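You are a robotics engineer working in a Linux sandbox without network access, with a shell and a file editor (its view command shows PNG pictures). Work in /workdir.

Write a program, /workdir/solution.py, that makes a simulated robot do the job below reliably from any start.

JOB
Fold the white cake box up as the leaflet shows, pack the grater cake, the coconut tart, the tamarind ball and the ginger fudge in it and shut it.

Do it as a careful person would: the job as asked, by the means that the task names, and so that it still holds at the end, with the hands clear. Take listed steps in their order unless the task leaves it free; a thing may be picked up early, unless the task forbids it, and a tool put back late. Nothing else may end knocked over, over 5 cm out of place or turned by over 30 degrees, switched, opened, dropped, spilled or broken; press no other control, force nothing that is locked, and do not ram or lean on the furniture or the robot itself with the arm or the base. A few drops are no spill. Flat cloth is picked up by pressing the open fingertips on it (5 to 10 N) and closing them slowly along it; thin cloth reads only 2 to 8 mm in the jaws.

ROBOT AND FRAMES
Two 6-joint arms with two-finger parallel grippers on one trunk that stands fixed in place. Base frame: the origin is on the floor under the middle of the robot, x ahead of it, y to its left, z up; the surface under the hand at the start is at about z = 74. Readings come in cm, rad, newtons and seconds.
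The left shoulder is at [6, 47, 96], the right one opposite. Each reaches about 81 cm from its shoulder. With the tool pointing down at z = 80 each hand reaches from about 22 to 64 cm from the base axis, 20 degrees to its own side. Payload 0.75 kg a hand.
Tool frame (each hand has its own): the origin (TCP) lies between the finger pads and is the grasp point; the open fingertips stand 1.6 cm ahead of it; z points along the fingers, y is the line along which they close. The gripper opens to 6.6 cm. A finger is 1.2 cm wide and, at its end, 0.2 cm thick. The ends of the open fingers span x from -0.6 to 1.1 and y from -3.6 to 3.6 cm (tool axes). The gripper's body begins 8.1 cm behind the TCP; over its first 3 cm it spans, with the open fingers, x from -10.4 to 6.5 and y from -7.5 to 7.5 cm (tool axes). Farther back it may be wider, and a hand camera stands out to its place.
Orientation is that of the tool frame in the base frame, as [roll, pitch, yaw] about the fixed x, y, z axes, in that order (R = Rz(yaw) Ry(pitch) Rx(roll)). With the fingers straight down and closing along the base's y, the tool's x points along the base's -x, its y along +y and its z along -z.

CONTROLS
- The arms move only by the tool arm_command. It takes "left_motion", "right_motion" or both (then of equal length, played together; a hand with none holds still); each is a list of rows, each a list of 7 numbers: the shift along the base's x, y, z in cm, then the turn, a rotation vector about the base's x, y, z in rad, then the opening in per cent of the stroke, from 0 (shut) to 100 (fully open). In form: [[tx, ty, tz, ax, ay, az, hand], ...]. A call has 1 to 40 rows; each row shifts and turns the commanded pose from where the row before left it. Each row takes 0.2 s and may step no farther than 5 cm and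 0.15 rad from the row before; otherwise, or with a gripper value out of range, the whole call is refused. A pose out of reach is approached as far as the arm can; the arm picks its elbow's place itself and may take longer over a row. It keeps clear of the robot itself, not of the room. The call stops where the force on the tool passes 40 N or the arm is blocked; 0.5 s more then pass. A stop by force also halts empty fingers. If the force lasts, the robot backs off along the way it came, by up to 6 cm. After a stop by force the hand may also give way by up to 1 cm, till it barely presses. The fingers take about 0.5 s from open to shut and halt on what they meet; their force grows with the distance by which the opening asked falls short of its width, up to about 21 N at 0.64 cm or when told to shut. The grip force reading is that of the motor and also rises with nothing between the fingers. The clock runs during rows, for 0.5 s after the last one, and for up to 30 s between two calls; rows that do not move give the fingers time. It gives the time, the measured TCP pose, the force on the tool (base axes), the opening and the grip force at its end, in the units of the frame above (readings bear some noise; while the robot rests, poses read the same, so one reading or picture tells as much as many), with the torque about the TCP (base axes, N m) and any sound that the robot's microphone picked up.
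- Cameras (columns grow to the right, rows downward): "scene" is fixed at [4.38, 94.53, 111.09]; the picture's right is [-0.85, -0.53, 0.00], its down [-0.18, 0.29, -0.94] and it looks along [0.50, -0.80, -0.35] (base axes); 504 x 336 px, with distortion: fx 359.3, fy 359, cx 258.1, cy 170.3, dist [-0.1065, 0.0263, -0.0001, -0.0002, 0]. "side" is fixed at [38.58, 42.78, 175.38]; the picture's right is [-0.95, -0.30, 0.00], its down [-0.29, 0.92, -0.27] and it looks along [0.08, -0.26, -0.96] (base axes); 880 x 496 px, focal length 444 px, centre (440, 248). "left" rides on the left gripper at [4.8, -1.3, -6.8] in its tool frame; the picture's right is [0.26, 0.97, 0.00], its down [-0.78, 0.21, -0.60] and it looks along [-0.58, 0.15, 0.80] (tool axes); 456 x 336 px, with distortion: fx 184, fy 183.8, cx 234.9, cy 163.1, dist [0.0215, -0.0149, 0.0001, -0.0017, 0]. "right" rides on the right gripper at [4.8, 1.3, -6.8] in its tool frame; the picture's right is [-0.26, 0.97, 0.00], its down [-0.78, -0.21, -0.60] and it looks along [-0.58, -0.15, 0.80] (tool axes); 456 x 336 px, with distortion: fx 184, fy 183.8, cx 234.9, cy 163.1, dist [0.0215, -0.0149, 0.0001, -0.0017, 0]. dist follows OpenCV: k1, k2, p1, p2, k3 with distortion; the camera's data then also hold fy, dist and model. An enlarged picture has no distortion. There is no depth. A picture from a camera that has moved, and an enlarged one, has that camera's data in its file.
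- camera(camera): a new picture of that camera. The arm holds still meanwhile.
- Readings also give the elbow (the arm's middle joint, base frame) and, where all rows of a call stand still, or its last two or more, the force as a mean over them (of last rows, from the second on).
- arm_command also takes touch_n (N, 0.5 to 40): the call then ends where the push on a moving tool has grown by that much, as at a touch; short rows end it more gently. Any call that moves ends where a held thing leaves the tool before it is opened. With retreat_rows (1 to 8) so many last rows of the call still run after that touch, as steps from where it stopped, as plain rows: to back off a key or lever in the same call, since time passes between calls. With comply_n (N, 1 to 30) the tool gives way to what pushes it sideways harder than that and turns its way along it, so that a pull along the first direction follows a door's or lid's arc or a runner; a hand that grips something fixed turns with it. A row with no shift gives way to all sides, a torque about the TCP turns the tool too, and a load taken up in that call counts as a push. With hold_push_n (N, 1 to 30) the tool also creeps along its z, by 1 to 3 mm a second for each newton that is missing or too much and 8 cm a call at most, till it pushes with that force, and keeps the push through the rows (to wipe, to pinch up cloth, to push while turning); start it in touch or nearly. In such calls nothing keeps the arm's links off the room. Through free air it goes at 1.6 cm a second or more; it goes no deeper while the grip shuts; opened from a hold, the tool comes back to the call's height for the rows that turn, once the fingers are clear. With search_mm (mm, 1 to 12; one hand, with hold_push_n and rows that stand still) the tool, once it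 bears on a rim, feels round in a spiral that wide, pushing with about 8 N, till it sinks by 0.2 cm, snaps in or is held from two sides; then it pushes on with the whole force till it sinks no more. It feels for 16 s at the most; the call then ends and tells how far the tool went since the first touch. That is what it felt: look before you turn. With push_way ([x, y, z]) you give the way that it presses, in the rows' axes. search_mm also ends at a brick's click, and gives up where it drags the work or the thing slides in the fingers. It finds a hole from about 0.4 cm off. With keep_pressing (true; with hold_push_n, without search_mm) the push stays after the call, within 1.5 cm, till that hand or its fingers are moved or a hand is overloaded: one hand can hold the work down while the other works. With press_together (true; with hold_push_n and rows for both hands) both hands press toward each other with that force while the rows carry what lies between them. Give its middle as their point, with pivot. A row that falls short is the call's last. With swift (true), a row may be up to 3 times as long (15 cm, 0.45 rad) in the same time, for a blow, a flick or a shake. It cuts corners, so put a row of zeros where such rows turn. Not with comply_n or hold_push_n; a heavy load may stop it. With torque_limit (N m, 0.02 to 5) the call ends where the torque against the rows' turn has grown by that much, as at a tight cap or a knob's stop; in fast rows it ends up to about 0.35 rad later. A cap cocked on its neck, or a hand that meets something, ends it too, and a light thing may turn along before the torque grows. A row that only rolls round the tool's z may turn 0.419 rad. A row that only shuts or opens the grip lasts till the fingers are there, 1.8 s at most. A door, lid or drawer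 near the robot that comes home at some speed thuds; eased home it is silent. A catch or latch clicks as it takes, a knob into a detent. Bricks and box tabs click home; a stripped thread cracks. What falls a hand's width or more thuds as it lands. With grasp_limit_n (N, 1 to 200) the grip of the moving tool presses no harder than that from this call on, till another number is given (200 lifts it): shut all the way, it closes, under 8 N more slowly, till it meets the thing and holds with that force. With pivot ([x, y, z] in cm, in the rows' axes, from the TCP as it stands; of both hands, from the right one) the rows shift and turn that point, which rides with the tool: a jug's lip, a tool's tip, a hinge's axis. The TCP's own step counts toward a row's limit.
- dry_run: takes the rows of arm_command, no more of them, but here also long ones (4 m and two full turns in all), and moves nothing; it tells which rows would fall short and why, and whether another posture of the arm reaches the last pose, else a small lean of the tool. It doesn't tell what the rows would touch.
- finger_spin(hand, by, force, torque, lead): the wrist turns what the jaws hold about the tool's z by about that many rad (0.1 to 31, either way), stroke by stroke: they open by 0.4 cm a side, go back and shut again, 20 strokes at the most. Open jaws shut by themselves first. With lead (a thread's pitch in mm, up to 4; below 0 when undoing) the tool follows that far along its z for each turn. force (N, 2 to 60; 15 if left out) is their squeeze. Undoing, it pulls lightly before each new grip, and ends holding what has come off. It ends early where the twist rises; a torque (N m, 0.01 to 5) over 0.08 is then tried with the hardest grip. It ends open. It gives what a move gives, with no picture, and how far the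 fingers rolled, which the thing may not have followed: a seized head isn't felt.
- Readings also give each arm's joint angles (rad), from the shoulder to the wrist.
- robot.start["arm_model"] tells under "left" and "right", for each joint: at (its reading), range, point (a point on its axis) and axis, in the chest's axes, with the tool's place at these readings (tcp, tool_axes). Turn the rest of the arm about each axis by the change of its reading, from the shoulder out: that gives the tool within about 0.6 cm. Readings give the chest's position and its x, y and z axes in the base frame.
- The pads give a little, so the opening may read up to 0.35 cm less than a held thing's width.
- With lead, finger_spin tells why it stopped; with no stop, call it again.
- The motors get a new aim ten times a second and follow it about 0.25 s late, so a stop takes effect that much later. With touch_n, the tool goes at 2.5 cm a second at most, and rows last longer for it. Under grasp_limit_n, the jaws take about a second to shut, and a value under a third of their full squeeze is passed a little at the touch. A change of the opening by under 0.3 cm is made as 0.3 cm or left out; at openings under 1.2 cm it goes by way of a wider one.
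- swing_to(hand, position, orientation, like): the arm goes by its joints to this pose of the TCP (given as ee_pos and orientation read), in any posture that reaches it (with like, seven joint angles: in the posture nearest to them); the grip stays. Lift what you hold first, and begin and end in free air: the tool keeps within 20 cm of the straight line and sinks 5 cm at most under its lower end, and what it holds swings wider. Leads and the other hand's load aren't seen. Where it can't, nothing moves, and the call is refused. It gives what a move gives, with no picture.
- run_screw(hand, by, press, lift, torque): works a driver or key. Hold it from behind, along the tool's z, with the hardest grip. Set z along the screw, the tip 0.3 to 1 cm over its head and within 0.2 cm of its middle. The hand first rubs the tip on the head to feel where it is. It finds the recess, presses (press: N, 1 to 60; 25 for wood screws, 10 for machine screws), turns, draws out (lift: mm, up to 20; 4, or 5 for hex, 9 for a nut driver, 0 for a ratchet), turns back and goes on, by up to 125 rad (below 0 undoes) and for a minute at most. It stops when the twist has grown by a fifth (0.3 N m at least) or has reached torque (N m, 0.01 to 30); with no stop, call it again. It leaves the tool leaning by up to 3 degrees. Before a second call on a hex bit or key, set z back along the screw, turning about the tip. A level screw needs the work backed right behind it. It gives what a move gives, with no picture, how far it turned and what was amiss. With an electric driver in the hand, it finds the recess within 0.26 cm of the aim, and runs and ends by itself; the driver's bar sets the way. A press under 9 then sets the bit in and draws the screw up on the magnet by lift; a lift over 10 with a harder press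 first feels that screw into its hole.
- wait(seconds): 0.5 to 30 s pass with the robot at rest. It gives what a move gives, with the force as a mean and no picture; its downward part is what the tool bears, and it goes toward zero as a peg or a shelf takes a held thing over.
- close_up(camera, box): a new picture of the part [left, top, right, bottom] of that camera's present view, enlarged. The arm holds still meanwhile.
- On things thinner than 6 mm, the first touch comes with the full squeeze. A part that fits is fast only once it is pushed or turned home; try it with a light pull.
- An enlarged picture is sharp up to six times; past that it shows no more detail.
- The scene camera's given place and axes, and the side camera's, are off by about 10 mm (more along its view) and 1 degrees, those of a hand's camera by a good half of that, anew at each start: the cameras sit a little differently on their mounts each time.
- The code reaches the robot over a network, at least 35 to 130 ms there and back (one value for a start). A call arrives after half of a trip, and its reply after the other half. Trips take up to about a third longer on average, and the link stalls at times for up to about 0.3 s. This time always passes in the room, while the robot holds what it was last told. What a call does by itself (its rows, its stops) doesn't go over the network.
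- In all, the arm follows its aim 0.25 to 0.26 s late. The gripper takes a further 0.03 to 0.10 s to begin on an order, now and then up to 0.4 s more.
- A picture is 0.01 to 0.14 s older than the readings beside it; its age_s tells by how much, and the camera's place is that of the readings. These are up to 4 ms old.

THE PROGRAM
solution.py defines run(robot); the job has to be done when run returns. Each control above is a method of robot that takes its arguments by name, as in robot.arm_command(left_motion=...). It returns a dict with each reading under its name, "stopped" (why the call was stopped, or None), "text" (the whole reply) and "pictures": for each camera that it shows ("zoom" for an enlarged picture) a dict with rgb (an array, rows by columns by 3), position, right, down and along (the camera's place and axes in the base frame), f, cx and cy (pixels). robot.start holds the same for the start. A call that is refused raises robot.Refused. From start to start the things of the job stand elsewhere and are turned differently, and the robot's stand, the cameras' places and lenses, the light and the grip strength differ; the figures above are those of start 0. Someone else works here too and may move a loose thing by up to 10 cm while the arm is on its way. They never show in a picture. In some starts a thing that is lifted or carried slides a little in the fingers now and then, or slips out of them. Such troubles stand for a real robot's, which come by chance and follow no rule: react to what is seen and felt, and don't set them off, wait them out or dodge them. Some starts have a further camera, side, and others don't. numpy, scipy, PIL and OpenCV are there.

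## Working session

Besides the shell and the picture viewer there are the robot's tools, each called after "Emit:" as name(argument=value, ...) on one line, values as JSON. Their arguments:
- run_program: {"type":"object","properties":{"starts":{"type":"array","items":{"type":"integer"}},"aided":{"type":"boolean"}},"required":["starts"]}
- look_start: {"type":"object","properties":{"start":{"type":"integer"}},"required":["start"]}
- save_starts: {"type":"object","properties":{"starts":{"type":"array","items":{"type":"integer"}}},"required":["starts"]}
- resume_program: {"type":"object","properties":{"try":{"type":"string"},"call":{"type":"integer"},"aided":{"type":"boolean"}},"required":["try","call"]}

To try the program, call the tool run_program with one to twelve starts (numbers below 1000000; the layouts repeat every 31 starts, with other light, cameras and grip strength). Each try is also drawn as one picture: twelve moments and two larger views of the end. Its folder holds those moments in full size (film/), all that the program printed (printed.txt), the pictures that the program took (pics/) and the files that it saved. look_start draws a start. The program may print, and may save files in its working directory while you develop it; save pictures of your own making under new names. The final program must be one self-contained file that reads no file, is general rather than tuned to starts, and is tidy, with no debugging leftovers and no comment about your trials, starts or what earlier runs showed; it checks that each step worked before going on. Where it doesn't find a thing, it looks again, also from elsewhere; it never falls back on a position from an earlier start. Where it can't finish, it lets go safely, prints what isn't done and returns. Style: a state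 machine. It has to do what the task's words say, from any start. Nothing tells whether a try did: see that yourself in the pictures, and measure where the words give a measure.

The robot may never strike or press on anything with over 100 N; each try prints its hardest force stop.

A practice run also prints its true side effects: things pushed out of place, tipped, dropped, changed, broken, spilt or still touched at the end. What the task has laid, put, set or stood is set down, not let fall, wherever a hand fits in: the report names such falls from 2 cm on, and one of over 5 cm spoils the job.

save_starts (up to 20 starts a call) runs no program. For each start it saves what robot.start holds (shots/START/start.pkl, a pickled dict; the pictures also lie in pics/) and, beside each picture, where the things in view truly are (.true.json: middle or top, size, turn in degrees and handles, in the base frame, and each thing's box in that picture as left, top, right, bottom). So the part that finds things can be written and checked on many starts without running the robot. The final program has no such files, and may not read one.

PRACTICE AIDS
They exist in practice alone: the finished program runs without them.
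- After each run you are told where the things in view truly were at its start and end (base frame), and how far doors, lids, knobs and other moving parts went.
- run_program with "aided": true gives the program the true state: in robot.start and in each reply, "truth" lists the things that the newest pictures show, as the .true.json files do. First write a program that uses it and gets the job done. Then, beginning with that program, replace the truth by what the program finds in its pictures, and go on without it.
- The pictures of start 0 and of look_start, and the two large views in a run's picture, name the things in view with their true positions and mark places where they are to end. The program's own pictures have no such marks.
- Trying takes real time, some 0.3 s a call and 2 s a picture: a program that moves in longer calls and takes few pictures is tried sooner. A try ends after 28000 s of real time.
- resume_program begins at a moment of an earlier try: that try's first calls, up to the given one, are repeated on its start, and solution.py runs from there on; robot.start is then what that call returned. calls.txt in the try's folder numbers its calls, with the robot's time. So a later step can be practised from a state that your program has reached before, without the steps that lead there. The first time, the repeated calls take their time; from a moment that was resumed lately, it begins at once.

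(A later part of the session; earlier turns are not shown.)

Emit:
run_program(starts=[3007,3009,3012,3016,3017,3020,3023,3027,3030,3031,3034,3036])

```text
start 3007: the program ran to its end; ended at 971 s after 624 calls; force stops 0; side effects: none; picture: runs/220_start3007/film.png
truly, at the start (base frame, cm): white cake box middle [41.0, 19.7, 74.1], turned 17.0 degrees; grater cake middle [44.9, -8.3, 75.5], turned -69.0 degrees; white cake box inside top [41.0, 19.9, 74.3], turned 17.0 degrees; coconut tart middle [47.3, -15.9, 75.4], turned -73.0 degrees; tamarind ball middle [53.0, -5.8, 75.7], turned -73.0 degrees; ginger fudge middle [55.3, -13.4, 75.4], turned 7.0 degrees; white cake box left side middle [30.9, 16.7, 74.1], turned to 0.0 degrees (shut 90.0, open 0.0); cooling tray middle [50.1, -10.8, 74.6], turned -73.0 degrees; white cake box back wall middle [37.9, 30.4, 74.1], turned to -0.0 degrees (shut 90.0, open 0.0); white cake box left front ear middle [34.1, 5.9, 74.1], turned to -0.0 degrees (shut 90.0, open 0.0); white cake box left back ear middle [27.7, 27.3, 74.1], turned to 0.0 degrees (shut 90.0, open 0.0); white cake box inner wall middle [45.8, 3.8, 74.1], turned to 0.0 degrees (shut 90.0, open 0.0); white cake box front wall middle [44.2, 9.1, 74.1], turned to -0.0 degrees (shut 90.0, open 0.0); white cake box right side middle [51.2, 22.8, 74.1], turned to 0.0 degrees (shut 90.0, open 0.0); white cake box wall top middle [45.0, 6.4, 74.1], turned to -0.0 degrees (shut 90.0, open 0.0); white cake box right back ear middle [48.0, 33.4, 74.1], turned to 0.0 degrees (shut 90.0, open 0.0)
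truly, at the end (base frame, cm): white cake box middle [36.5, 12.7, 74.1], turned -12.0 degrees; white cake box inside top [36.6, 12.8, 74.3], turned -12.0 degrees; coconut tart middle [33.2, 10.0, 75.3], turned -45.0 degrees; ginger fudge middle [34.0, 15.5, 75.3], turned 79.0 degrees; white cake box left back ear middle [32.9, 21.9, 76.6], turned to 89.4 degrees (shut 90.0, open 0.0); cooling tray middle [50.2, -10.8, 74.6], turned -73.0 degrees; white cake box back wall middle [38.3, 21.2, 76.6], turned to 87.6 degrees (shut 90.0, open 0.0); white cake box wall top middle [34.9, 4.5, 79.1], turned to 88.5 degrees (shut 90.0, open 0.0); white cake box right back ear middle [43.5, 19.7, 76.6], turned to 89.4 degrees (shut 90.0, open 0.0); white cake box right front ear middle [40.0, 3.4, 76.6], turned to 89.6 degrees (shut 90.0, open 0.0); white cake box front wall middle [34.8, 4.1, 76.6], turned to 89.4 degrees (shut 90.0, open 0.0); white cake box inner wall middle [34.9, 4.8, 76.7], turned to 90.7 degrees (shut 90.0, open 0.0); white cake box lid middle [36.7, 13.3, 78.7], turned to 94.7 degrees (shut 90.0, open 0.0); white cake box lid flap middle [35.0, 5.3, 76.4], turned to 85.0 degrees (shut 90.0, open 0.0); white cake box left lid wing middle [29.5, 14.6, 76.8], turned to 102.1 degrees (shut 90.0, open 0.0); white cake box left front ear middle [29.7, 5.5, 76.6], turned to 89.6 degrees (shut 90.0, open 0.0)
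truly, parts that move: white cake box left side turns from 90 (shut) to 0 (open) degrees: 0 at the start, 0 to 147.3 on the way, 89.7 at the end; white cake box back wall turns from 90 (shut) to 0 (open) degrees: -0 at the start, -2.9 to 90.5 on the way, 87.6 at the end; white cake box left front ear turns from 90 (shut) to 0 (open) degrees: -0 at the start, -26.5 to 157.4 on the way, 89.6 at the end; white cake box left back ear turns from 90 (shut) to 0 (open) degrees: 0 at the start, -26.9 to 158 on the way, 89.4 at the end; white cake box inner wall turns from 90 (shut) to 0 (open) degrees: 0 at the start, -13.2 to 108.9 on the way, 90.7 at the end; white cake box front wall turns from 90 (shut) to 0 (open) degrees: -0 at the start, -3.5 to 90.7 on the way, 89.4 at the end; white cake box right side turns from 90 (shut) to 0 (open) degrees: 0 at the start, 0 to 148.3 on the way, 89.8 at the end; white cake box wall top turns from 90 (shut) to 0 (open) degrees: -0 at the start, -6.3 to 97.1 on the way, 88.5 at the end
The box is folded, packed and shut.

start 3009: the program ran to its end; ended at 1031 s after 698 calls; force stops 0; side effects: none; picture: runs/220_start3009/film.png
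truly, at the start (base frame, cm): white cake box middle [37.5, 20.8, 74.1], turned -33.0 degrees; grater cake middle [46.3, -12.5, 75.5], turned 18.0 degrees; white cake box inside top [37.6, 21.0, 74.3], turned -33.0 degrees; coconut tart middle [54.0, -10.5, 75.4], turned 14.0 degrees; tamarind ball middle [44.2, -4.4, 75.7], turned 14.0 degrees; ginger fudge middle [51.9, -2.4, 75.4], turned 94.0 degrees; white cake box front wall middle [31.5, 11.5, 74.1], turned to -0.0 degrees (shut 90.0, open 0.0); white cake box left side middle [28.6, 26.6, 74.1], turned to 0.0 degrees (shut 90.0, open 0.0); white cake box right side middle [46.5, 15.1, 74.1], turned to 0.0 degrees (shut 90.0, open 0.0); white cake box back wall middle [43.5, 30.2, 74.1], turned to -0.0 degrees (shut 90.0, open 0.0); cooling tray middle [49.1, -7.5, 74.6], turned 14.0 degrees; white cake box wall top middle [30.0, 9.1, 74.1], turned to -0.0 degrees (shut 90.0, open 0.0); white cake box right front ear middle [40.4, 5.6, 74.1], turned to -0.0 degrees (shut 90.0, open 0.0); white cake box inner wall middle [28.5, 6.8, 74.1], turned to 0.0 degrees (shut 90.0, open 0.0); white cake box left front ear middle [22.5, 17.1, 74.1], turned to -0.0 degrees (shut 90.0, open 0.0); white cake box left back ear middle [34.6, 35.9, 74.1], turned to 0.0 degrees (shut 90.0, open 0.0)
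truly, at the end (base frame, cm): white cake box middle [36.1, 13.2, 74.1], turned -13.0 degrees; white cake box inside top [36.1, 13.4, 74.3], turned -13.0 degrees; white cake box left back ear middle [32.6, 22.5, 76.6], turned to 89.5 degrees (shut 90.0, open 0.0); white cake box back wall middle [38.0, 21.8, 76.6], turned to 87.6 degrees (shut 90.0, open 0.0); cooling tray middle [48.3, -7.7, 74.6], turned 16.0 degrees; white cake box lid middle [36.2, 13.9, 78.7], turned to 94.7 degrees (shut 90.0, open 0.0); white cake box wall top middle [34.3, 5.1, 79.1], turned to 86.2 degrees (shut 90.0, open 0.0); white cake box left lid wing middle [29.0, 15.3, 76.8], turned to 101.3 degrees (shut 90.0, open 0.0); white cake box left side middle [28.1, 15.0, 76.6], turned to 89.6 degrees (shut 90.0, open 0.0); white cake box front wall middle [34.2, 4.7, 76.6], turned to 89.4 degrees (shut 90.0, open 0.0); white cake box inner wall middle [34.4, 5.4, 76.7], turned to 93.0 degrees (shut 90.0, open 0.0); white cake box lid flap middle [34.5, 5.9, 76.4], turned to 85.0 degrees (shut 90.0, open 0.0); white cake box right lid wing middle [43.3, 12.1, 76.8], turned to 102.1 degrees (shut 90.0, open 0.0); white cake box right side middle [44.1, 11.4, 76.6], turned to 89.9 degrees (shut 90.0, open 0.0); leaflet middle [73.5, 33.6, 87.3], turned -101.0 degrees
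truly, parts that move: white cake box front wall turns from 90 (shut) to 0 (open) degrees: -0 at the start, -4.7 to 90.7 on the way, 89.4 at the end; white cake box left side turns from 90 (shut) to 0 (open) degrees: 0 at the start, 0 to 148.3 on the way, 89.6 at the end; white cake box right side turns from 90 (shut) to 0 (open) degrees: 0 at the start, 0 to 148.4 on the way, 89.9 at the end; white cake box back wall turns from 90 (shut) to 0 (open) degrees: -0 at the start, -2.8 to 90.5 on the way, 87.6 at the end; white cake box wall top turns from 90 (shut) to 0 (open) degrees: -0 at the start, -7.3 to 97.7 on the way, 86.2 at the end; white cake box right front ear turns from 90 (shut) to 0 (open) degrees: -0 at the start, -28.3 to 157.9 on the way, 89.6 at the end; white cake box inner wall turns from 90 (shut) to 0 (open) degrees: 0 at the start, -13.2 to 108 on the way, 93 at the end; white cake box left front ear turns from 90 (shut) to 0 (open) degrees: -0 at the start, -28.1 to 156.4 on the way, 89.6 at the end
pack tamarind ball: stopped in row 7 (right hand): the held thing left the tool; the commanded pose is now the measured one
The box is folded, packed and shut.

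start 3012: the program ran to its end; ended at 1174 s after 781 calls; force stops 0; side effects: none; picture: runs/220_start3012/film.png
truly, at the start (base frame, cm): white cake box middle [53.5, 33.5, 74.1], turned 160.0 degrees; grater cake middle [57.3, -8.4, 75.5], turned -126.0 degrees; white cake box inside top [53.5, 33.3, 74.3], turned 160.0 degrees; coconut tart middle [52.2, -14.6, 75.4], turned -130.0 degrees; tamarind ball middle [63.7, -13.8, 75.7], turned -130.0 degrees; ginger fudge middle [58.6, -20.0, 75.4], turned -50.0 degrees; white cake box right back ear middle [39.8, 26.7, 74.1], turned to 0.0 degrees (shut 90.0, open 0.0); white cake box right lid wing middle [37.0, 16.0, 74.1], turned to 0.0 degrees (shut 90.0, open 0.0); white cake box back wall middle [49.7, 23.0, 74.1], turned to -0.0 degrees (shut 90.0, open 0.0); white cake box lid middle [46.1, 13.1, 74.1], turned to 0.0 degrees (shut 90.0, open 0.0); white cake box right side middle [43.5, 37.1, 74.1], turned to 0.0 degrees (shut 90.0, open 0.0); white cake box lid flap middle [42.7, 3.5, 74.1], turned to 0.0 degrees (shut 90.0, open 0.0); cooling tray middle [57.9, -14.2, 74.6], turned -130.0 degrees; white cake box left back ear middle [59.7, 19.5, 74.1], turned to 0.0 degrees (shut 90.0, open 0.0); white cake box left lid wing middle [55.0, 9.5, 74.1], turned to 0.0 degrees (shut 90.0, open 0.0); white cake box left side middle [63.5, 29.9, 74.1], turned to 0.0 degrees (shut 90.0, open 0.0)
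truly, at the end (base frame, cm): white cake box middle [40.8, 9.5, 74.1], turned -12.0 degrees; grater cake middle [44.4, 10.6, 75.4], turned -102.0 degrees; white cake box inside top [40.8, 9.6, 74.3], turned -12.0 degrees; coconut tart middle [37.4, 6.8, 75.3], turned -101.0 degrees; tamarind ball middle [43.1, 5.1, 75.6], turned -72.0 degrees; ginger fudge middle [38.5, 12.5, 75.3], turned 78.0 degrees; white cake box wall top middle [39.1, 1.3, 79.1], turned to 87.9 degrees (shut 90.0, open 0.0); white cake box front wall middle [39.0, 1.0, 76.6], turned to 89.4 degrees (shut 90.0, open 0.0); white cake box inner wall middle [39.2, 1.7, 76.7], turned to 91.3 degrees (shut 90.0, open 0.0); white cake box right front ear middle [44.2, 0.2, 76.6], turned to 89.6 degrees (shut 90.0, open 0.0); white cake box left front ear middle [34.0, 2.4, 76.6], turned to 89.6 degrees (shut 90.0, open 0.0); white cake box lid flap middle [39.3, 2.1, 76.4], turned to 85.0 degrees (shut 90.0, open 0.0); white cake box left back ear middle [37.2, 18.7, 76.6], turned to 89.4 degrees (shut 90.0, open 0.0); cooling tray middle [56.4, -15.1, 74.6], turned -130.0 degrees; white cake box back wall middle [42.6, 18.0, 76.6], turned to 87.6 degrees (shut 90.0, open 0.0); white cake box right back ear middle [47.8, 16.5, 76.6], turned to 89.4 degrees (shut 90.0, open 0.0)
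truly, parts that move: white cake box right back ear turns from 90 (shut) to 0 (open) degrees: 0 at the start, -27.2 to 159.8 on the way, 89.4 at the end; white cake box right lid wing turns from 90 (shut) to 0 (open) degrees: 0 at the start, 0 to 172 on the way, 102.2 at the end; white cake box back wall turns from 90 (shut) to 0 (open) degrees: -0 at the start, -2.7 to 90.5 on the way, 87.6 at the end; white cake box lid turns from 90 (shut) to 0 (open) degrees: 0 at the start, -0.7 to 94.7 on the way, 94.7 at the end; white cake box right side turns from 90 (shut) to 0 (open) degrees: 0 at the start, -0.1 to 147.5 on the way, 89.6 at the end; white cake box lid flap turns from 90 (shut) to 0 (open) degrees: 0 at the start, -0.1 to 122 on the way, 85 at the end; white cake box left back ear turns from 90 (shut) to 0 (open) degrees: 0 at the start, -28.9 to 158.5 on the way, 89.4 at the end; white cake box left lid wing turns from 90 (shut) to 0 (open) degrees: 0 at the start, 0 to 172 on the way, 102.2 at the end
The box is folded, packed and shut.

start 3016: the program ran to its end; ended at 1024 s after 668 calls; force stops 0; side effects: none; picture: runs/220_start3016/film.png
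truly, at the start (base frame, cm): white cake box middle [46.6, 28.3, 74.1], turned -4.0 degrees; grater cake middle [50.3, 0.2, 75.5], turned -173.0 degrees; white cake box inside top [46.6, 28.5, 74.3], turned -4.0 degrees; coconut tart middle [42.3, -0.2, 75.4], turned -177.0 degrees; tamarind ball middle [50.7, -8.2, 75.7], turned -177.0 degrees; ginger fudge middle [42.7, -8.6, 75.4], turned -97.0 degrees; white cake box left front ear middle [35.3, 17.7, 74.1], turned to -0.0 degrees (shut 90.0, open 0.0); white cake box left side middle [36.0, 29.0, 74.1], turned to 0.0 degrees (shut 90.0, open 0.0); white cake box front wall middle [45.9, 17.2, 74.1], turned to -0.0 degrees (shut 90.0, open 0.0); white cake box wall top middle [45.7, 14.4, 74.1], turned to -0.0 degrees (shut 90.0, open 0.0); white cake box inner wall middle [45.5, 11.7, 74.1], turned to 0.0 degrees (shut 90.0, open 0.0); white cake box left back ear middle [36.7, 40.0, 74.1], turned to 0.0 degrees (shut 90.0, open 0.0); cooling tray middle [46.5, -4.2, 74.6], turned -177.0 degrees; white cake box back wall middle [47.3, 39.4, 74.1], turned to -0.0 degrees (shut 90.0, open 0.0); white cake box right front ear middle [56.5, 16.4, 74.1], turned to -0.0 degrees (shut 90.0, open 0.0); white cake box right side middle [57.2, 27.6, 74.1], turned to 0.0 degrees (shut 90.0, open 0.0)
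truly, at the end (base frame, cm): white cake box middle [40.0, 17.1, 74.1], turned -11.0 degrees; white cake box inside top [40.0, 17.3, 74.3], turned -11.0 degrees; white cake box left back ear middle [36.3, 26.4, 76.6], turned to 89.4 degrees (shut 90.0, open 0.0); white cake box back wall middle [41.7, 25.7, 76.6], turned to 87.6 degrees (shut 90.0, open 0.0); cooling tray middle [45.2, -5.3, 74.6], turned -176.0 degrees; white cake box left lid wing middle [32.9, 19.0, 76.8], turned to 100.5 degrees (shut 90.0, open 0.0); white cake box lid middle [40.1, 17.8, 78.7], turned to 94.7 degrees (shut 90.0, open 0.0); white cake box left side middle [32.0, 18.7, 76.6], turned to 89.6 degrees (shut 90.0, open 0.0); white cake box wall top middle [38.4, 8.9, 79.1], turned to 85.7 degrees (shut 90.0, open 0.0); white cake box right lid wing middle [47.2, 16.2, 76.8], turned to 102.1 degrees (shut 90.0, open 0.0); white cake box front wall middle [38.3, 8.6, 76.6], turned to 89.4 degrees (shut 90.0, open 0.0); white cake box right side middle [48.0, 15.5, 76.6], turned to 89.6 degrees (shut 90.0, open 0.0); white cake box inner wall middle [38.5, 9.3, 76.7], turned to 93.4 degrees (shut 90.0, open 0.0); white cake box lid flap middle [38.5, 9.8, 76.4], turned to 85.0 degrees (shut 90.0, open 0.0); cracked valve middle [37.0, -53.0, 75.0], turned -90.0 degrees
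truly, parts that move: white cake box left front ear turns from 90 (shut) to 0 (open) degrees: -0 at the start, -27.8 to 158.3 on the way, 89.6 at the end; white cake box left side turns from 90 (shut) to 0 (open) degrees: 0 at the start, 0 to 148.1 on the way, 89.6 at the end; white cake box front wall turns from 90 (shut) to 0 (open) degrees: -0 at the start, -5.3 to 91.1 on the way, 89.4 at the end; white cake box wall top turns from 90 (shut) to 0 (open) degrees: -0 at the start, -7.8 to 97.4 on the way, 85.7 at the end; white cake box inner wall turns from 90 (shut) to 0 (open) degrees: 0 at the start, -12.7 to 108.9 on the way, 93.4 at the end; white cake box left back ear turns from 90 (shut) to 0 (open) degrees: 0 at the start, -27.8 to 156.7 on the way, 89.4 at the end; white cake box back wall turns from 90 (shut) to 0 (open) degrees: -0 at the start, -2.7 to 90.5 on the way, 87.6 at the end; white cake box right front ear turns from 90 (shut) to 0 (open) degrees: -0 at the start, -17.8 to 159 on the way, 89.6 at the end
The box is folded, packed and shut.

start 3017: the program ran to its end; ended at 1443 s after 899 calls; force stops 6, the hardest at 45 N; side effects: sweet tray was pushed out of place; picture: runs/220_start3017/film.png
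truly, at the start (base frame, cm): white cake box middle [47.7, 29.3, 74.1], turned 35.0 degrees; grater cake middle [43.5, 1.4, 75.5], turned -133.0 degrees; white cake box inside top [47.6, 29.5, 74.3], turned 35.0 degrees; coconut tart middle [37.7, -4.1, 75.4], turned -137.0 degrees; tamarind ball middle [49.3, -4.7, 75.7], turned -137.0 degrees; ginger fudge middle [43.5, -10.2, 75.4], turned -57.0 degrees; cooling tray middle [43.5, -4.4, 74.6], turned -137.0 degrees; white cake box left side middle [39.0, 23.2, 74.1], turned to 0.0 degrees (shut 90.0, open 0.0); white cake box left back ear middle [32.7, 32.3, 74.1], turned to 0.0 degrees (shut 90.0, open 0.0); white cake box left front ear middle [45.5, 14.0, 74.1], turned to -0.0 degrees (shut 90.0, open 0.0); white cake box back wall middle [41.3, 38.4, 74.1], turned to -0.0 degrees (shut 90.0, open 0.0); white cake box left lid wing middle [27.1, 41.8, 74.1], turned to 0.0 degrees (shut 90.0, open 0.0); white cake box front wall middle [54.1, 20.3, 74.1], turned to -0.0 degrees (shut 90.0, open 0.0); white cake box lid middle [35.2, 47.1, 74.1], turned to 0.0 degrees (shut 90.0, open 0.0); white cake box wall top middle [55.7, 18.0, 74.1], turned to -0.0 degrees (shut 90.0, open 0.0); white cake box inner wall middle [57.3, 15.7, 74.1], turned to 0.0 degrees (shut 90.0, open 0.0)
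truly, at the end (base frame, cm): white cake box middle [37.1, 21.0, 74.1], turned -12.0 degrees; grater cake middle [41.5, 26.3, 75.4], turned -102.0 degrees; white cake box inside top [37.2, 21.2, 74.3], turned -12.0 degrees; coconut tart middle [34.4, 22.3, 75.3], turned -111.0 degrees; tamarind ball middle [40.8, 22.7, 75.6], turned -114.0 degrees; ginger fudge middle [35.4, 27.2, 75.3], turned -100.0 degrees; white cake box lid flap middle [38.5, 27.7, 94.9], turned to 45.1 degrees (shut 90.0, open 0.0); white cake box left lid wing middle [31.6, 30.6, 85.7], turned to 100.6 degrees (shut 90.0, open 0.0); white cake box lid middle [39.2, 31.0, 85.8], turned to 53.4 degrees (shut 90.0, open 0.0); white cake box right lid wing middle [46.0, 27.6, 85.7], turned to 100.8 degrees (shut 90.0, open 0.0); white cake box left back ear middle [33.5, 30.4, 76.6], turned to 86.5 degrees (shut 90.0, open 0.0); white cake box back wall middle [39.2, 31.1, 76.0], turned to 48.7 degrees (shut 90.0, open 0.0); white cake box right back ear middle [44.2, 28.1, 76.6], turned to 87.8 degrees (shut 90.0, open 0.0); white cake box left side middle [29.1, 22.7, 76.6], turned to 89.1 degrees (shut 90.0, open 0.0); cooling tray middle [50.3, -13.2, 74.6], turned -137.0 degrees; white cake box right side middle [45.1, 19.3, 76.6], turned to 89.7 degrees (shut 90.0, open 0.0)
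truly, parts that move: white cake box left side turns from 90 (shut) to 0 (open) degrees: 0 at the start, 0 to 148.3 on the way, 89.1 at the end; white cake box left back ear turns from 90 (shut) to 0 (open) degrees: 0 at the start, -28.1 to 156.4 on the way, 86.5 at the end; white cake box left front ear turns from 90 (shut) to 0 (open) degrees: -0 at the start, -27.8 to 160.3 on the way, 89.6 at the end; white cake box back wall turns from 90 (shut) to 0 (open) degrees: -0 at the start, -2.7 to 90.5 on the way, 48.7 at the end; white cake box left lid wing turns from 90 (shut) to 0 (open) degrees: 0 at the start, 0 to 172 on the way, 100.6 at the end; white cake box front wall turns from 90 (shut) to 0 (open) degrees: -0 at the start, -3.8 to 91 on the way, 89.4 at the end; white cake box lid turns from 90 (shut) to 0 (open) degrees: 0 at the start, -1 to 90.4 on the way, 53.4 at the end; white cake box wall top turns from 90 (shut) to 0 (open) degrees: -0 at the start, -6.7 to 97.3 on the way, 88.6 at the end
shut: stopped in row 5 (left hand): the force on the tool passed its limit at 41 N (the readings are from after the stop); the commanded pose is now the measured one
shut: stopped in row 16 (right hand): the force on the tool passed its limit at 40 N (the readings are from after the stop); the commanded pose is now the measured one
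shut: stopped in row 6 (left hand): the force on the tool passed its limit at 40 N (the readings are from after the stop); the commanded pose is now the measured one
shut: stopped in row 5 (left hand): the force on the tool passed its limit at 42 N (the readings are from after the stop); the commanded pose is now the measured one
shut: stopped in row 5 (left hand): the force on the tool passed its limit at 45 N (the readings are from after the stop); the commanded pose is now the measured one
shut: stopped in row 5 (left hand): the force on the tool passed its limit at 40 N (the readings are from after the stop); the commanded pose is now the measured one
Gave up at shut: the lid is not shut, the tray is not back in its place.

start 3020: the program ran to its end; ended at 1006 s after 673 calls; force stops 0; side effects: none; picture: runs/220_start3020/film.png
truly, at the start (base frame, cm): white cake box middle [54.1, 34.4, 74.1], turned 2.0 degrees; grater cake middle [39.7, -0.9, 75.5], turned -48.0 degrees; white cake box inside top [54.1, 34.5, 74.3], turned 2.0 degrees; coconut tart middle [44.6, -7.2, 75.4], turned -52.0 degrees; tamarind ball middle [46.3, 4.3, 75.7], turned -52.0 degrees; ginger fudge middle [51.2, -2.0, 75.4], turned 28.0 degrees; white cake box left side middle [43.5, 34.0, 74.1], turned to 0.0 degrees (shut 90.0, open 0.0); white cake box left back ear middle [43.2, 45.1, 74.1], turned to 0.0 degrees (shut 90.0, open 0.0); white cake box left front ear middle [43.9, 22.8, 74.1], turned to -0.0 degrees (shut 90.0, open 0.0); white cake box back wall middle [53.8, 45.5, 74.1], turned to -0.0 degrees (shut 90.0, open 0.0); white cake box front wall middle [54.5, 23.2, 74.1], turned to -0.0 degrees (shut 90.0, open 0.0); white cake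 box wall top middle [54.6, 20.5, 74.1], turned to -0.0 degrees (shut 90.0, open 0.0); white cake box inner wall middle [54.6, 17.7, 74.1], turned to 0.0 degrees (shut 90.0, open 0.0); white cake box right side middle [64.7, 34.7, 74.1], turned to 0.0 degrees (shut 90.0, open 0.0); white cake box left lid wing middle [43.8, 56.1, 74.1], turned to 0.0 degrees (shut 90.0, open 0.0); white cake box lid middle [53.4, 56.1, 74.1], turned to 0.0 degrees (shut 90.0, open 0.0)
truly, at the end (base frame, cm): white cake box middle [40.5, 23.3, 74.1], turned -11.0 degrees; white cake box inside top [40.6, 23.5, 74.3], turned -11.0 degrees; white cake box left back ear middle [36.8, 32.6, 76.6], turned to 89.4 degrees (shut 90.0, open 0.0); white cake box back wall middle [42.2, 31.9, 76.6], turned to 87.6 degrees (shut 90.0, open 0.0); white cake box lid middle [40.7, 24.0, 78.7], turned to 94.7 degrees (shut 90.0, open 0.0); white cake box left lid wing middle [33.5, 25.2, 76.8], turned to 101.8 degrees (shut 90.0, open 0.0); white cake box left side middle [32.5, 24.9, 76.6], turned to 89.7 degrees (shut 90.0, open 0.0); white cake box wall top middle [39.0, 15.1, 79.1], turned to 81.2 degrees (shut 90.0, open 0.0); white cake box right lid wing middle [47.8, 22.4, 76.8], turned to 101.8 degrees (shut 90.0, open 0.0); cooling tray middle [45.2, -1.6, 74.6], turned -53.0 degrees; white cake box right side middle [48.6, 21.8, 76.6], turned to 89.6 degrees (shut 90.0, open 0.0); white cake box lid flap middle [39.1, 16.0, 76.4], turned to 85.1 degrees (shut 90.0, open 0.0); white cake box inner wall middle [39.0, 15.5, 76.7], turned to 97.8 degrees (shut 90.0, open 0.0); white cake box front wall middle [38.9, 14.8, 76.6], turned to 89.5 degrees (shut 90.0, open 0.0)
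truly, parts that move: white cake box left side turns from 90 (shut) to 0 (open) degrees: 0 at the start, 0 to 153.7 on the way, 89.7 at the end; white cake box left back ear turns from 90 (shut) to 0 (open) degrees: 0 at the start, -49 to 156.8 on the way, 89.4 at the end; white cake box left front ear turns from 90 (shut) to 0 (open) degrees: -0 at the start, -48.6 to 157.1 on the way, 89.6 at the end; white cake box back wall turns from 90 (shut) to 0 (open) degrees: -0 at the start, -2.7 to 90.5 on the way, 87.6 at the end; white cake box front wall turns from 90 (shut) to 0 (open) degrees: -0 at the start, -3.4 to 90.6 on the way, 89.5 at the end; white cake box wall top turns from 90 (shut) to 0 (open) degrees: -0 at the start, -5.1 to 97.1 on the way, 81.2 at the end; white cake box inner wall turns from 90 (shut) to 0 (open) degrees: 0 at the start, -12.2 to 107.5 on the way, 97.8 at the end; white cake box right side turns from 90 (shut) to 0 (open) degrees: 0 at the start, 0 to 145.8 on the way, 89.6 at the end
The box is folded, packed and shut.

start 3023: the program ran to its end; ended at 988 s after 663 calls; force stops 0; side effects: none; picture: runs/220_start3023/film.png
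truly, at the start (base frame, cm): white cake box middle [51.6, 31.9, 74.1], turned -10.0 degrees; grater cake middle [50.5, -1.9, 75.5], turned 152.0 degrees; white cake box inside top [51.7, 32.0, 74.3], turned -10.0 degrees; coconut tart middle [43.7, 2.4, 75.4], turned 148.0 degrees; tamarind ball middle [46.0, -9.0, 75.7], turned 148.0 degrees; ginger fudge middle [39.2, -4.7, 75.4], turned -132.0 degrees; white cake box left front ear middle [39.2, 22.7, 74.1], turned to -0.0 degrees (shut 90.0, open 0.0); white cake box left side middle [41.2, 33.8, 74.1], turned to 0.0 degrees (shut 90.0, open 0.0); white cake box front wall middle [49.7, 20.9, 74.1], turned to -0.0 degrees (shut 90.0, open 0.0); white cake box wall top middle [49.2, 18.2, 74.1], turned to -0.0 degrees (shut 90.0, open 0.0); white cake box inner wall middle [48.7, 15.5, 74.1], turned to 0.0 degrees (shut 90.0, open 0.0); white cake box left back ear middle [43.2, 44.7, 74.1], turned to 0.0 degrees (shut 90.0, open 0.0); cooling tray middle [44.9, -3.3, 74.6], turned 148.0 degrees; white cake box right front ear middle [60.1, 18.9, 74.1], turned to -0.0 degrees (shut 90.0, open 0.0); white cake box back wall middle [53.6, 42.8, 74.1], turned to -0.0 degrees (shut 90.0, open 0.0); white cake box right side middle [62.1, 30.0, 74.1], turned to 0.0 degrees (shut 90.0, open 0.0)
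truly, at the end (base frame, cm): white cake box middle [40.2, 22.1, 74.1], turned -12.0 degrees; white cake box inside top [40.2, 22.3, 74.3], turned -12.0 degrees; white cake box left back ear middle [36.6, 31.4, 76.6], turned to 89.4 degrees (shut 90.0, open 0.0); white cake box back wall middle [42.0, 30.7, 76.6], turned to 87.6 degrees (shut 90.0, open 0.0); white cake box lid middle [40.3, 22.8, 78.7], turned to 94.7 degrees (shut 90.0, open 0.0); white cake box left lid wing middle [33.1, 24.0, 76.8], turned to 102.2 degrees (shut 90.0, open 0.0); white cake box left side middle [32.2, 23.8, 76.6], turned to 89.9 degrees (shut 90.0, open 0.0); cooling tray middle [44.8, -2.9, 74.6], turned 148.0 degrees; white cake box right lid wing middle [47.5, 21.1, 76.8], turned to 101.8 degrees (shut 90.0, open 0.0); white cake box wall top middle [38.5, 13.9, 79.1], turned to 85.6 degrees (shut 90.0, open 0.0); white cake box right side middle [48.2, 20.5, 76.6], turned to 89.6 degrees (shut 90.0, open 0.0); white cake box lid flap middle [38.7, 14.8, 76.4], turned to 85.0 degrees (shut 90.0, open 0.0); white cake box inner wall middle [38.6, 14.3, 76.7], turned to 93.5 degrees (shut 90.0, open 0.0); white cake box front wall middle [38.5, 13.6, 76.6], turned to 89.4 degrees (shut 90.0, open 0.0)
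truly, parts that move: white cake box left front ear turns from 90 (shut) to 0 (open) degrees: -0 at the start, -37.2 to 159.2 on the way, 89.6 at the end; white cake box left side turns from 90 (shut) to 0 (open) degrees: 0 at the start, 0 to 150.7 on the way, 89.9 at the end; white cake box front wall turns from 90 (shut) to 0 (open) degrees: -0 at the start, -3.4 to 90.8 on the way, 89.4 at the end; white cake box wall top turns from 90 (shut) to 0 (open) degrees: -0 at the start, -5.2 to 97.3 on the way, 85.6 at the end; white cake box inner wall turns from 90 (shut) to 0 (open) degrees: 0 at the start, -12.5 to 109.4 on the way, 93.5 at the end; white cake box left back ear turns from 90 (shut) to 0 (open) degrees: 0 at the start, -37.7 to 158.8 on the way, 89.4 at the end; white cake box right front ear turns from 90 (shut) to 0 (open) degrees: -0 at the start, -22.9 to 160 on the way, 89.6 at the end; white cake box back wall turns from 90 (shut) to 0 (open) degrees: -0 at the start, -2.7 to 90.5 on the way, 87.6 at the end
The box is folded, packed and shut.

start 3027: the program ran to its end; ended at 1091 s after 695 calls; force stops 0; side effects: none; picture: runs/220_start3027/film.png
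truly, at the start (base frame, cm): white cake box middle [46.2, 29.8, 74.1], turned -17.0 degrees; grater cake middle [48.1, -5.2, 75.5], turned -138.0 degrees; white cake box inside top [46.3, 29.9, 74.3], turned -17.0 degrees; coconut tart middle [41.9, -10.1, 75.4], turned -142.0 degrees; tamarind ball middle [53.4, -11.7, 75.7], turned -142.0 degrees; ginger fudge middle [47.1, -16.7, 75.4], turned -62.0 degrees; white cake box left front ear middle [32.8, 22.2, 74.1], turned to -0.0 degrees (shut 90.0, open 0.0); white cake box inner wall middle [41.3, 13.9, 74.1], turned to 0.0 degrees (shut 90.0, open 0.0); white cake box wall top middle [42.1, 16.5, 74.1], turned to -0.0 degrees (shut 90.0, open 0.0); white cake box front wall middle [42.9, 19.2, 74.1], turned to -0.0 degrees (shut 90.0, open 0.0); white cake box left side middle [36.1, 32.9, 74.1], turned to 0.0 degrees (shut 90.0, open 0.0); cooling tray middle [47.6, -10.9, 74.6], turned -142.0 degrees; white cake box right front ear middle [53.0, 15.9, 74.1], turned to -0.0 degrees (shut 90.0, open 0.0); white cake box left back ear middle [39.4, 43.5, 74.1], turned to 0.0 degrees (shut 90.0, open 0.0); white cake box right side middle [56.4, 26.6, 74.1], turned to 0.0 degrees (shut 90.0, open 0.0); white cake box back wall middle [49.5, 40.4, 74.1], turned to -0.0 degrees (shut 90.0, open 0.0)
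truly, at the end (base frame, cm): white cake box middle [36.1, 12.1, 74.1], turned -13.0 degrees; grater cake middle [39.4, 12.6, 75.4], turned -104.0 degrees; white cake box inside top [36.1, 12.2, 74.3], turned -13.0 degrees; coconut tart middle [32.2, 9.3, 75.3], turned -114.0 degrees; tamarind ball middle [38.7, 8.6, 75.6], turned -115.0 degrees; ginger fudge middle [33.9, 15.4, 75.3], turned -103.0 degrees; cooling tray middle [47.6, -10.9, 74.6], turned -142.0 degrees; white cake box left back ear middle [32.6, 21.4, 76.6], turned to 89.4 degrees (shut 90.0, open 0.0); white cake box back wall middle [38.0, 20.6, 76.6], turned to 87.6 degrees (shut 90.0, open 0.0); white cake box wall top middle [34.3, 3.9, 79.1], turned to 81.9 degrees (shut 90.0, open 0.0); white cake box right front ear middle [39.4, 2.8, 76.6], turned to 89.6 degrees (shut 90.0, open 0.0); white cake box right back ear middle [43.2, 19.0, 76.6], turned to 89.4 degrees (shut 90.0, open 0.0); white cake box front wall middle [34.2, 3.6, 76.6], turned to 89.5 degrees (shut 90.0, open 0.0); white cake box inner wall middle [34.4, 4.3, 76.7], turned to 97.2 degrees (shut 90.0, open 0.0); white cake box lid flap middle [34.5, 4.7, 76.4], turned to 85.1 degrees (shut 90.0, open 0.0); white cake box lid middle [36.3, 12.8, 78.7], turned to 94.7 degrees (shut 90.0, open 0.0)
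truly, parts that move: white cake box left front ear turns from 90 (shut) to 0 (open) degrees: -0 at the start, -25.1 to 156.6 on the way, 89.6 at the end; white cake box inner wall turns from 90 (shut) to 0 (open) degrees: 0 at the start, -11.4 to 108.2 on the way, 97.2 at the end; white cake box wall top turns from 90 (shut) to 0 (open) degrees: -0 at the start, -5.4 to 97.3 on the way, 81.9 at the end; white cake box front wall turns from 90 (shut) to 0 (open) degrees: -0 at the start, -2.6 to 90.9 on the way, 89.5 at the end; white cake box left side turns from 90 (shut) to 0 (open) degrees: 0 at the start, 0 to 146.9 on the way, 89.6 at the end; white cake box right front ear turns from 90 (shut) to 0 (open) degrees: -0 at the start, -23.7 to 159.8 on the way, 89.6 at the end; white cake box left back ear turns from 90 (shut) to 0 (open) degrees: 0 at the start, -25.5 to 156 on the way, 89.4 at the end; white cake box right side turns from 90 (shut) to 0 (open) degrees: 0 at the start, 0 to 146.5 on the way, 89.7 at the end
The box is folded, packed and shut.

start 3030: the program ran to its end; ended at 1025 s after 690 calls; force stops 0; side effects: none; picture: runs/220_start3030/film.png
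truly, at the start (base frame, cm): white cake box middle [39.2, 32.2, 74.1], turned -6.0 degrees; grater cake middle [45.0, 2.1, 75.5], turned -174.0 degrees; white cake box inside top [39.2, 32.3, 74.3], turned -6.0 degrees; coconut tart middle [37.0, 1.8, 75.4], turned -178.0 degrees; tamarind ball middle [45.3, -6.3, 75.7], turned -178.0 degrees; ginger fudge middle [37.3, -6.6, 75.4], turned -98.0 degrees; cooling tray middle [41.2, -2.3, 74.6], turned -178.0 degrees; white cake box front wall middle [38.0, 21.1, 74.1], turned to -0.0 degrees (shut 90.0, open 0.0); white cake box wall top middle [37.7, 18.3, 74.1], turned to -0.0 degrees (shut 90.0, open 0.0); white cake box inner wall middle [37.4, 15.6, 74.1], turned to 0.0 degrees (shut 90.0, open 0.0); white cake box left front ear middle [27.4, 22.1, 74.1], turned to -0.0 degrees (shut 90.0, open 0.0); white cake box left side middle [28.7, 33.3, 74.1], turned to 0.0 degrees (shut 90.0, open 0.0); white cake box right front ear middle [48.5, 19.8, 74.1], turned to -0.0 degrees (shut 90.0, open 0.0); white cake box right side middle [49.8, 31.0, 74.1], turned to 0.0 degrees (shut 90.0, open 0.0); white cake box back wall middle [40.4, 43.2, 74.1], turned to -0.0 degrees (shut 90.0, open 0.0); white cake box left back ear middle [29.9, 44.3, 74.1], turned to 0.0 degrees (shut 90.0, open 0.0)
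truly, at the end (base frame, cm): white cake box middle [36.0, 19.8, 74.1], turned -11.0 degrees; white cake box inside top [36.0, 19.9, 74.3], turned -11.0 degrees; white cake box back wall middle [37.7, 28.4, 76.6], turned to 87.6 degrees (shut 90.0, open 0.0); white cake box lid middle [36.1, 20.5, 78.7], turned to 94.7 degrees (shut 90.0, open 0.0); white cake box left lid wing middle [28.9, 21.6, 76.8], turned to 102.1 degrees (shut 90.0, open 0.0); white cake box left side middle [28.0, 21.3, 76.6], turned to 89.8 degrees (shut 90.0, open 0.0); cooling tray middle [41.5, -1.7, 74.6], turned -178.0 degrees; white cake box right lid wing middle [43.3, 18.8, 76.8], turned to 101.9 degrees (shut 90.0, open 0.0); white cake box right side middle [44.0, 18.2, 76.6], turned to 89.6 degrees (shut 90.0, open 0.0); white cake box wall top middle [34.4, 11.6, 79.1], turned to 88.9 degrees (shut 90.0, open 0.0); white cake box lid flap middle [34.6, 12.4, 76.4], turned to 85.0 degrees (shut 90.0, open 0.0); white cake box inner wall middle [34.5, 11.9, 76.6], turned to 90.3 degrees (shut 90.0, open 0.0); white cake box front wall middle [34.4, 11.2, 76.6], turned to 89.4 degrees (shut 90.0, open 0.0)
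truly, parts that move: white cake box front wall turns from 90 (shut) to 0 (open) degrees: -0 at the start, -5.2 to 91.2 on the way, 89.4 at the end; white cake box wall top turns from 90 (shut) to 0 (open) degrees: -0 at the start, -6.9 to 97.3 on the way, 88.9 at the end; white cake box inner wall turns from 90 (shut) to 0 (open) degrees: 0 at the start, -12.2 to 109.2 on the way, 90.3 at the end; white cake box left front ear turns from 90 (shut) to 0 (open) degrees: -0 at the start, -40.4 to 158 on the way, 89.6 at the end; white cake box left side turns from 90 (shut) to 0 (open) degrees: 0 at the start, 0 to 151.3 on the way, 89.8 at the end; white cake box right front ear turns from 90 (shut) to 0 (open) degrees: -0 at the start, -21 to 157.8 on the way, 89.6 at the end; white cake box right side turns from 90 (shut) to 0 (open) degrees: 0 at the start, 0 to 145.4 on the way, 89.6 at the end; white cake box back wall turns from 90 (shut) to 0 (open) degrees: -0 at the start, -2.7 to 90.5 on the way, 87.6 at the end
The box is folded, packed and shut.

start 3031: the program ran to its end; ended at 1042 s after 680 calls; force stops 0; side effects: none; picture: runs/220_start3031/film.png
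truly, at the start (base frame, cm): white cake box middle [40.3, 26.7, 74.1], turned -22.0 degrees; grater cake middle [46.6, -5.3, 75.5], turned -45.0 degrees; white cake box inside top [40.4, 26.9, 74.3], turned -22.0 degrees; coconut tart middle [51.8, -11.3, 75.4], turned -49.0 degrees; tamarind ball middle [52.9, 0.2, 75.7], turned -49.0 degrees; ginger fudge middle [58.2, -5.8, 75.4], turned 31.0 degrees; white cake box left side middle [30.5, 30.7, 74.1], turned to 0.0 degrees (shut 90.0, open 0.0); white cake box front wall middle [36.1, 16.4, 74.1], turned to -0.0 degrees (shut 90.0, open 0.0); white cake box wall top middle [35.1, 13.8, 74.1], turned to -0.0 degrees (shut 90.0, open 0.0); white cake box right side middle [50.2, 22.7, 74.1], turned to 0.0 degrees (shut 90.0, open 0.0); white cake box left front ear middle [26.3, 20.3, 74.1], turned to -0.0 degrees (shut 90.0, open 0.0); white cake box back wall middle [44.5, 37.0, 74.1], turned to -0.0 degrees (shut 90.0, open 0.0); white cake box inner wall middle [34.0, 11.3, 74.1], turned to 0.0 degrees (shut 90.0, open 0.0); white cake box left back ear middle [34.7, 41.0, 74.1], turned to 0.0 degrees (shut 90.0, open 0.0); white cake box right front ear middle [45.9, 12.3, 74.1], turned to -0.0 degrees (shut 90.0, open 0.0); white cake box right back ear middle [54.3, 33.0, 74.1], turned to 0.0 degrees (shut 90.0, open 0.0)
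truly, at the end (base frame, cm): white cake box middle [35.8, 11.8, 74.1], turned -12.0 degrees; white cake box inside top [35.9, 11.9, 74.3], turned -12.0 degrees; white cake box left back ear middle [32.2, 21.0, 76.6], turned to 89.4 degrees (shut 90.0, open 0.0); white cake box back wall middle [37.6, 20.4, 76.6], turned to 87.6 degrees (shut 90.0, open 0.0); white cake box wall top middle [34.1, 3.6, 79.1], turned to 82.0 degrees (shut 90.0, open 0.0); white cake box front wall middle [34.1, 3.3, 76.6], turned to 89.5 degrees (shut 90.0, open 0.0); white cake box inner wall middle [34.2, 4.0, 76.7], turned to 97.1 degrees (shut 90.0, open 0.0); white cake box lid flap middle [34.3, 4.4, 76.4], turned to 85.1 degrees (shut 90.0, open 0.0); cooling tray middle [52.0, -5.3, 74.6], turned -49.0 degrees; white cake box lid middle [36.0, 12.5, 78.7], turned to 94.7 degrees (shut 90.0, open 0.0); white cake box left lid wing middle [28.8, 13.7, 76.8], turned to 102.4 degrees (shut 90.0, open 0.0); white cake box left side middle [27.8, 13.4, 76.6], turned to 89.7 degrees (shut 90.0, open 0.0); white cake box right lid wing middle [43.1, 10.7, 76.8], turned to 101.9 degrees (shut 90.0, open 0.0); white cake box right side middle [43.8, 10.1, 76.6], turned to 90.0 degrees (shut 90.0, open 0.0); leaflet middle [71.6, 38.7, 87.3], turned -104.0 degrees
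truly, parts that move: white cake box left side turns from 90 (shut) to 0 (open) degrees: 0 at the start, 0 to 153.5 on the way, 89.7 at the end; white cake box front wall turns from 90 (shut) to 0 (open) degrees: -0 at the start, -5.1 to 91.3 on the way, 89.5 at the end; white cake box wall top turns from 90 (shut) to 0 (open) degrees: -0 at the start, -6.1 to 98 on the way, 82 at the end; white cake box right side turns from 90 (shut) to 0 (open) degrees: 0 at the start, 0 to 148.7 on the way, 90 at the end; white cake box left front ear turns from 90 (shut) to 0 (open) degrees: -0 at the start, -47.8 to 156.7 on the way, 89.6 at the end; white cake box back wall turns from 90 (shut) to 0 (open) degrees: -0 at the start, -2.8 to 90.5 on the way, 87.6 at the end; white cake box inner wall turns from 90 (shut) to 0 (open) degrees: 0 at the start, -13.1 to 109.3 on the way, 97.1 at the end; white cake box left back ear turns from 90 (shut) to 0 (open) degrees: 0 at the start, -48.2 to 157.8 on the way, 89.4 at the end
The box is folded, packed and shut.

start 3034: the program ran to its end; ended at 1069 s after 697 calls; force stops 0; side effects: none; picture: runs/220_start3034/film.png
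truly, at the start (base frame, cm): white cake box middle [47.6, 32.9, 74.1], turned 6.0 degrees; grater cake middle [52.3, -2.8, 75.5], turned 180.0 degrees; white cake box inside top [47.6, 33.1, 74.3], turned 6.0 degrees; coconut tart middle [44.4, -2.2, 75.4], turned 176.0 degrees; tamarind ball middle [51.7, -11.2, 75.7], turned 176.0 degrees; ginger fudge middle [43.7, -10.6, 75.4], turned -104.0 degrees; white cake box front wall middle [48.8, 21.8, 74.1], turned to -0.0 degrees (shut 90.0, open 0.0); white cake box left side middle [37.0, 31.7, 74.1], turned to 0.0 degrees (shut 90.0, open 0.0); white cake box wall top middle [49.2, 19.1, 74.1], turned to -0.0 degrees (shut 90.0, open 0.0); white cake box left front ear middle [38.3, 20.5, 74.1], turned to -0.0 degrees (shut 90.0, open 0.0); cooling tray middle [48.0, -6.7, 74.6], turned 176.0 degrees; white cake box inner wall middle [49.5, 16.3, 74.1], turned to 0.0 degrees (shut 90.0, open 0.0); white cake box right side middle [58.1, 34.1, 74.1], turned to 0.0 degrees (shut 90.0, open 0.0); white cake box back wall middle [46.3, 44.0, 74.1], turned to -0.0 degrees (shut 90.0, open 0.0); white cake box right front ear middle [59.4, 22.9, 74.1], turned to -0.0 degrees (shut 90.0, open 0.0); white cake box left back ear middle [35.8, 42.7, 74.1], turned to 0.0 degrees (shut 90.0, open 0.0)
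truly, at the end (base frame, cm): white cake box middle [40.7, 15.5, 74.1], turned -12.0 degrees; white cake box inside top [40.7, 15.6, 74.3], turned -12.0 degrees; white cake box left back ear middle [37.2, 24.8, 76.6], turned to 89.5 degrees (shut 90.0, open 0.0); white cake box back wall middle [42.5, 24.0, 76.6], turned to 87.6 degrees (shut 90.0, open 0.0); cooling tray middle [47.7, -6.2, 74.6], turned 177.0 degrees; white cake box left lid wing middle [33.5, 17.5, 76.8], turned to 98.2 degrees (shut 90.0, open 0.0); white cake box lid middle [40.8, 16.2, 78.7], turned to 94.7 degrees (shut 90.0, open 0.0); white cake box left side middle [32.7, 17.2, 76.6], turned to 89.6 degrees (shut 90.0, open 0.0); white cake box wall top middle [38.9, 7.3, 79.1], turned to 89.2 degrees (shut 90.0, open 0.0); white cake box front wall middle [38.8, 7.0, 76.6], turned to 89.4 degrees (shut 90.0, open 0.0); white cake box inner wall middle [38.9, 7.7, 76.6], turned to 90.0 degrees (shut 90.0, open 0.0); white cake box right lid wing middle [47.9, 14.3, 76.8], turned to 101.9 degrees (shut 90.0, open 0.0); white cake box lid flap middle [39.0, 8.1, 76.4], turned to 85.0 degrees (shut 90.0, open 0.0); white cake box right side middle [48.6, 13.7, 76.6], turned to 89.7 degrees (shut 90.0, open 0.0); leaflet middle [76.3, 39.5, 87.3], turned -92.0 degrees; cracked valve middle [37.0, -58.0, 75.0], turned -90.0 degrees
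truly, parts that move: white cake box front wall turns from 90 (shut) to 0 (open) degrees: -0 at the start, -3.5 to 91 on the way, 89.4 at the end; white cake box left side turns from 90 (shut) to 0 (open) degrees: 0 at the start, 0 to 148.1 on the way, 89.6 at the end; white cake box wall top turns from 90 (shut) to 0 (open) degrees: -0 at the start, -6.7 to 96.8 on the way, 89.2 at the end; white cake box left front ear turns from 90 (shut) to 0 (open) degrees: -0 at the start, -27.8 to 158.8 on the way, 89.6 at the end; white cake box inner wall turns from 90 (shut) to 0 (open) degrees: 0 at the start, -13.3 to 107.5 on the way, 90 at the end; white cake box right side turns from 90 (shut) to 0 (open) degrees: 0 at the start, 0 to 148.2 on the way, 89.7 at the end; white cake box back wall turns from 90 (shut) to 0 (open) degrees: -0 at the start, -2.7 to 90.5 on the way, 87.6 at the end; white cake box right front ear turns from 90 (shut) to 0 (open) degrees: -0 at the start, -27.8 to 156.7 on the way, 89.6 at the end
pack grater cake: the grater cake has been moved
The box is folded, packed and shut.

start 3036: the program ran to its end; ended at 949 s after 642 calls; force stops 0; side effects: none; picture: runs/220_start3036/film.png
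truly, at the start (base frame, cm): white cake box middle [51.1, 35.1, 74.1], turned -6.0 degrees; grater cake middle [54.3, -12.4, 75.5], turned 119.0 degrees; white cake box inside top [51.1, 35.3, 74.3], turned -6.0 degrees; coconut tart middle [51.0, -5.2, 75.4], turned 115.0 degrees; tamarind ball middle [46.7, -15.9, 75.7], turned 115.0 degrees; ginger fudge middle [43.4, -8.7, 75.4], turned -165.0 degrees; white cake box left front ear middle [39.4, 25.0, 74.1], turned to -0.0 degrees (shut 90.0, open 0.0); cooling tray middle [48.9, -10.6, 74.6], turned 115.0 degrees; white cake box left side middle [40.5, 36.2, 74.1], turned to 0.0 degrees (shut 90.0, open 0.0); white cake box front wall middle [49.9, 24.0, 74.1], turned to -0.0 degrees (shut 90.0, open 0.0); white cake box wall top middle [49.6, 21.3, 74.1], turned to -0.0 degrees (shut 90.0, open 0.0); white cake box inner wall middle [49.3, 18.5, 74.1], turned to 0.0 degrees (shut 90.0, open 0.0); white cake box left back ear middle [41.7, 47.2, 74.1], turned to 0.0 degrees (shut 90.0, open 0.0); white cake box right front ear middle [60.5, 22.8, 74.1], turned to -0.0 degrees (shut 90.0, open 0.0); white cake box back wall middle [52.2, 46.2, 74.1], turned to -0.0 degrees (shut 90.0, open 0.0); white cake box right side middle [61.6, 34.0, 74.1], turned to 0.0 degrees (shut 90.0, open 0.0)
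truly, at the end (base frame, cm): white cake box middle [40.2, 11.5, 74.1], turned -11.0 degrees; grater cake middle [43.7, 13.2, 75.4], turned 169.0 degrees; white cake box inside top [40.2, 11.7, 74.3], turned -11.0 degrees; coconut tart middle [36.4, 8.7, 75.3], turned 143.0 degrees; tamarind ball middle [42.8, 7.9, 75.6], turned 141.0 degrees; ginger fudge middle [37.6, 14.6, 75.3], turned -101.0 degrees; cooling tray middle [49.2, -12.5, 74.6], turned 115.0 degrees; white cake box left back ear middle [36.5, 20.8, 76.6], turned to 89.4 degrees (shut 90.0, open 0.0); white cake box wall top middle [38.5, 3.3, 79.1], turned to 88.8 degrees (shut 90.0, open 0.0); white cake box back wall middle [41.9, 20.1, 76.6], turned to 87.6 degrees (shut 90.0, open 0.0); white cake box front wall middle [38.4, 3.0, 76.6], turned to 89.4 degrees (shut 90.0, open 0.0); white cake box right front ear middle [43.7, 2.3, 76.6], turned to 89.6 degrees (shut 90.0, open 0.0); white cake box inner wall middle [38.6, 3.7, 76.6], turned to 90.4 degrees (shut 90.0, open 0.0); white cake box left front ear middle [33.4, 4.4, 76.6], turned to 89.6 degrees (shut 90.0, open 0.0); white cake box lid flap middle [38.7, 4.1, 76.4], turned to 85.0 degrees (shut 90.0, open 0.0); white cake box right back ear middle [47.1, 18.6, 76.6], turned to 89.4 degrees (shut 90.0, open 0.0)
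truly, parts that move: white cake box left front ear turns from 90 (shut) to 0 (open) degrees: -0 at the start, -34.8 to 157.7 on the way, 89.6 at the end; white cake box left side turns from 90 (shut) to 0 (open) degrees: 0 at the start, 0 to 150 on the way, 89.6 at the end; white cake box front wall turns from 90 (shut) to 0 (open) degrees: -0 at the start, -2.5 to 91 on the way, 89.4 at the end; white cake box wall top turns from 90 (shut) to 0 (open) degrees: -0 at the start, -7 to 97.4 on the way, 88.8 at the end; white cake box inner wall turns from 90 (shut) to 0 (open) degrees: 0 at the start, -12.9 to 103.7 on the way, 90.4 at the end; white cake box left back ear turns from 90 (shut) to 0 (open) degrees: 0 at the start, -35.3 to 155.9 on the way, 89.4 at the end; white cake box right front ear turns from 90 (shut) to 0 (open) degrees: -0 at the start, -25.7 to 157.6 on the way, 89.6 at the end; white cake box back wall turns from 90 (shut) to 0 (open) degrees: -0 at the start, -2.7 to 90.5 on the way, 87.6 at the end
The box is folded, packed and shut.
```

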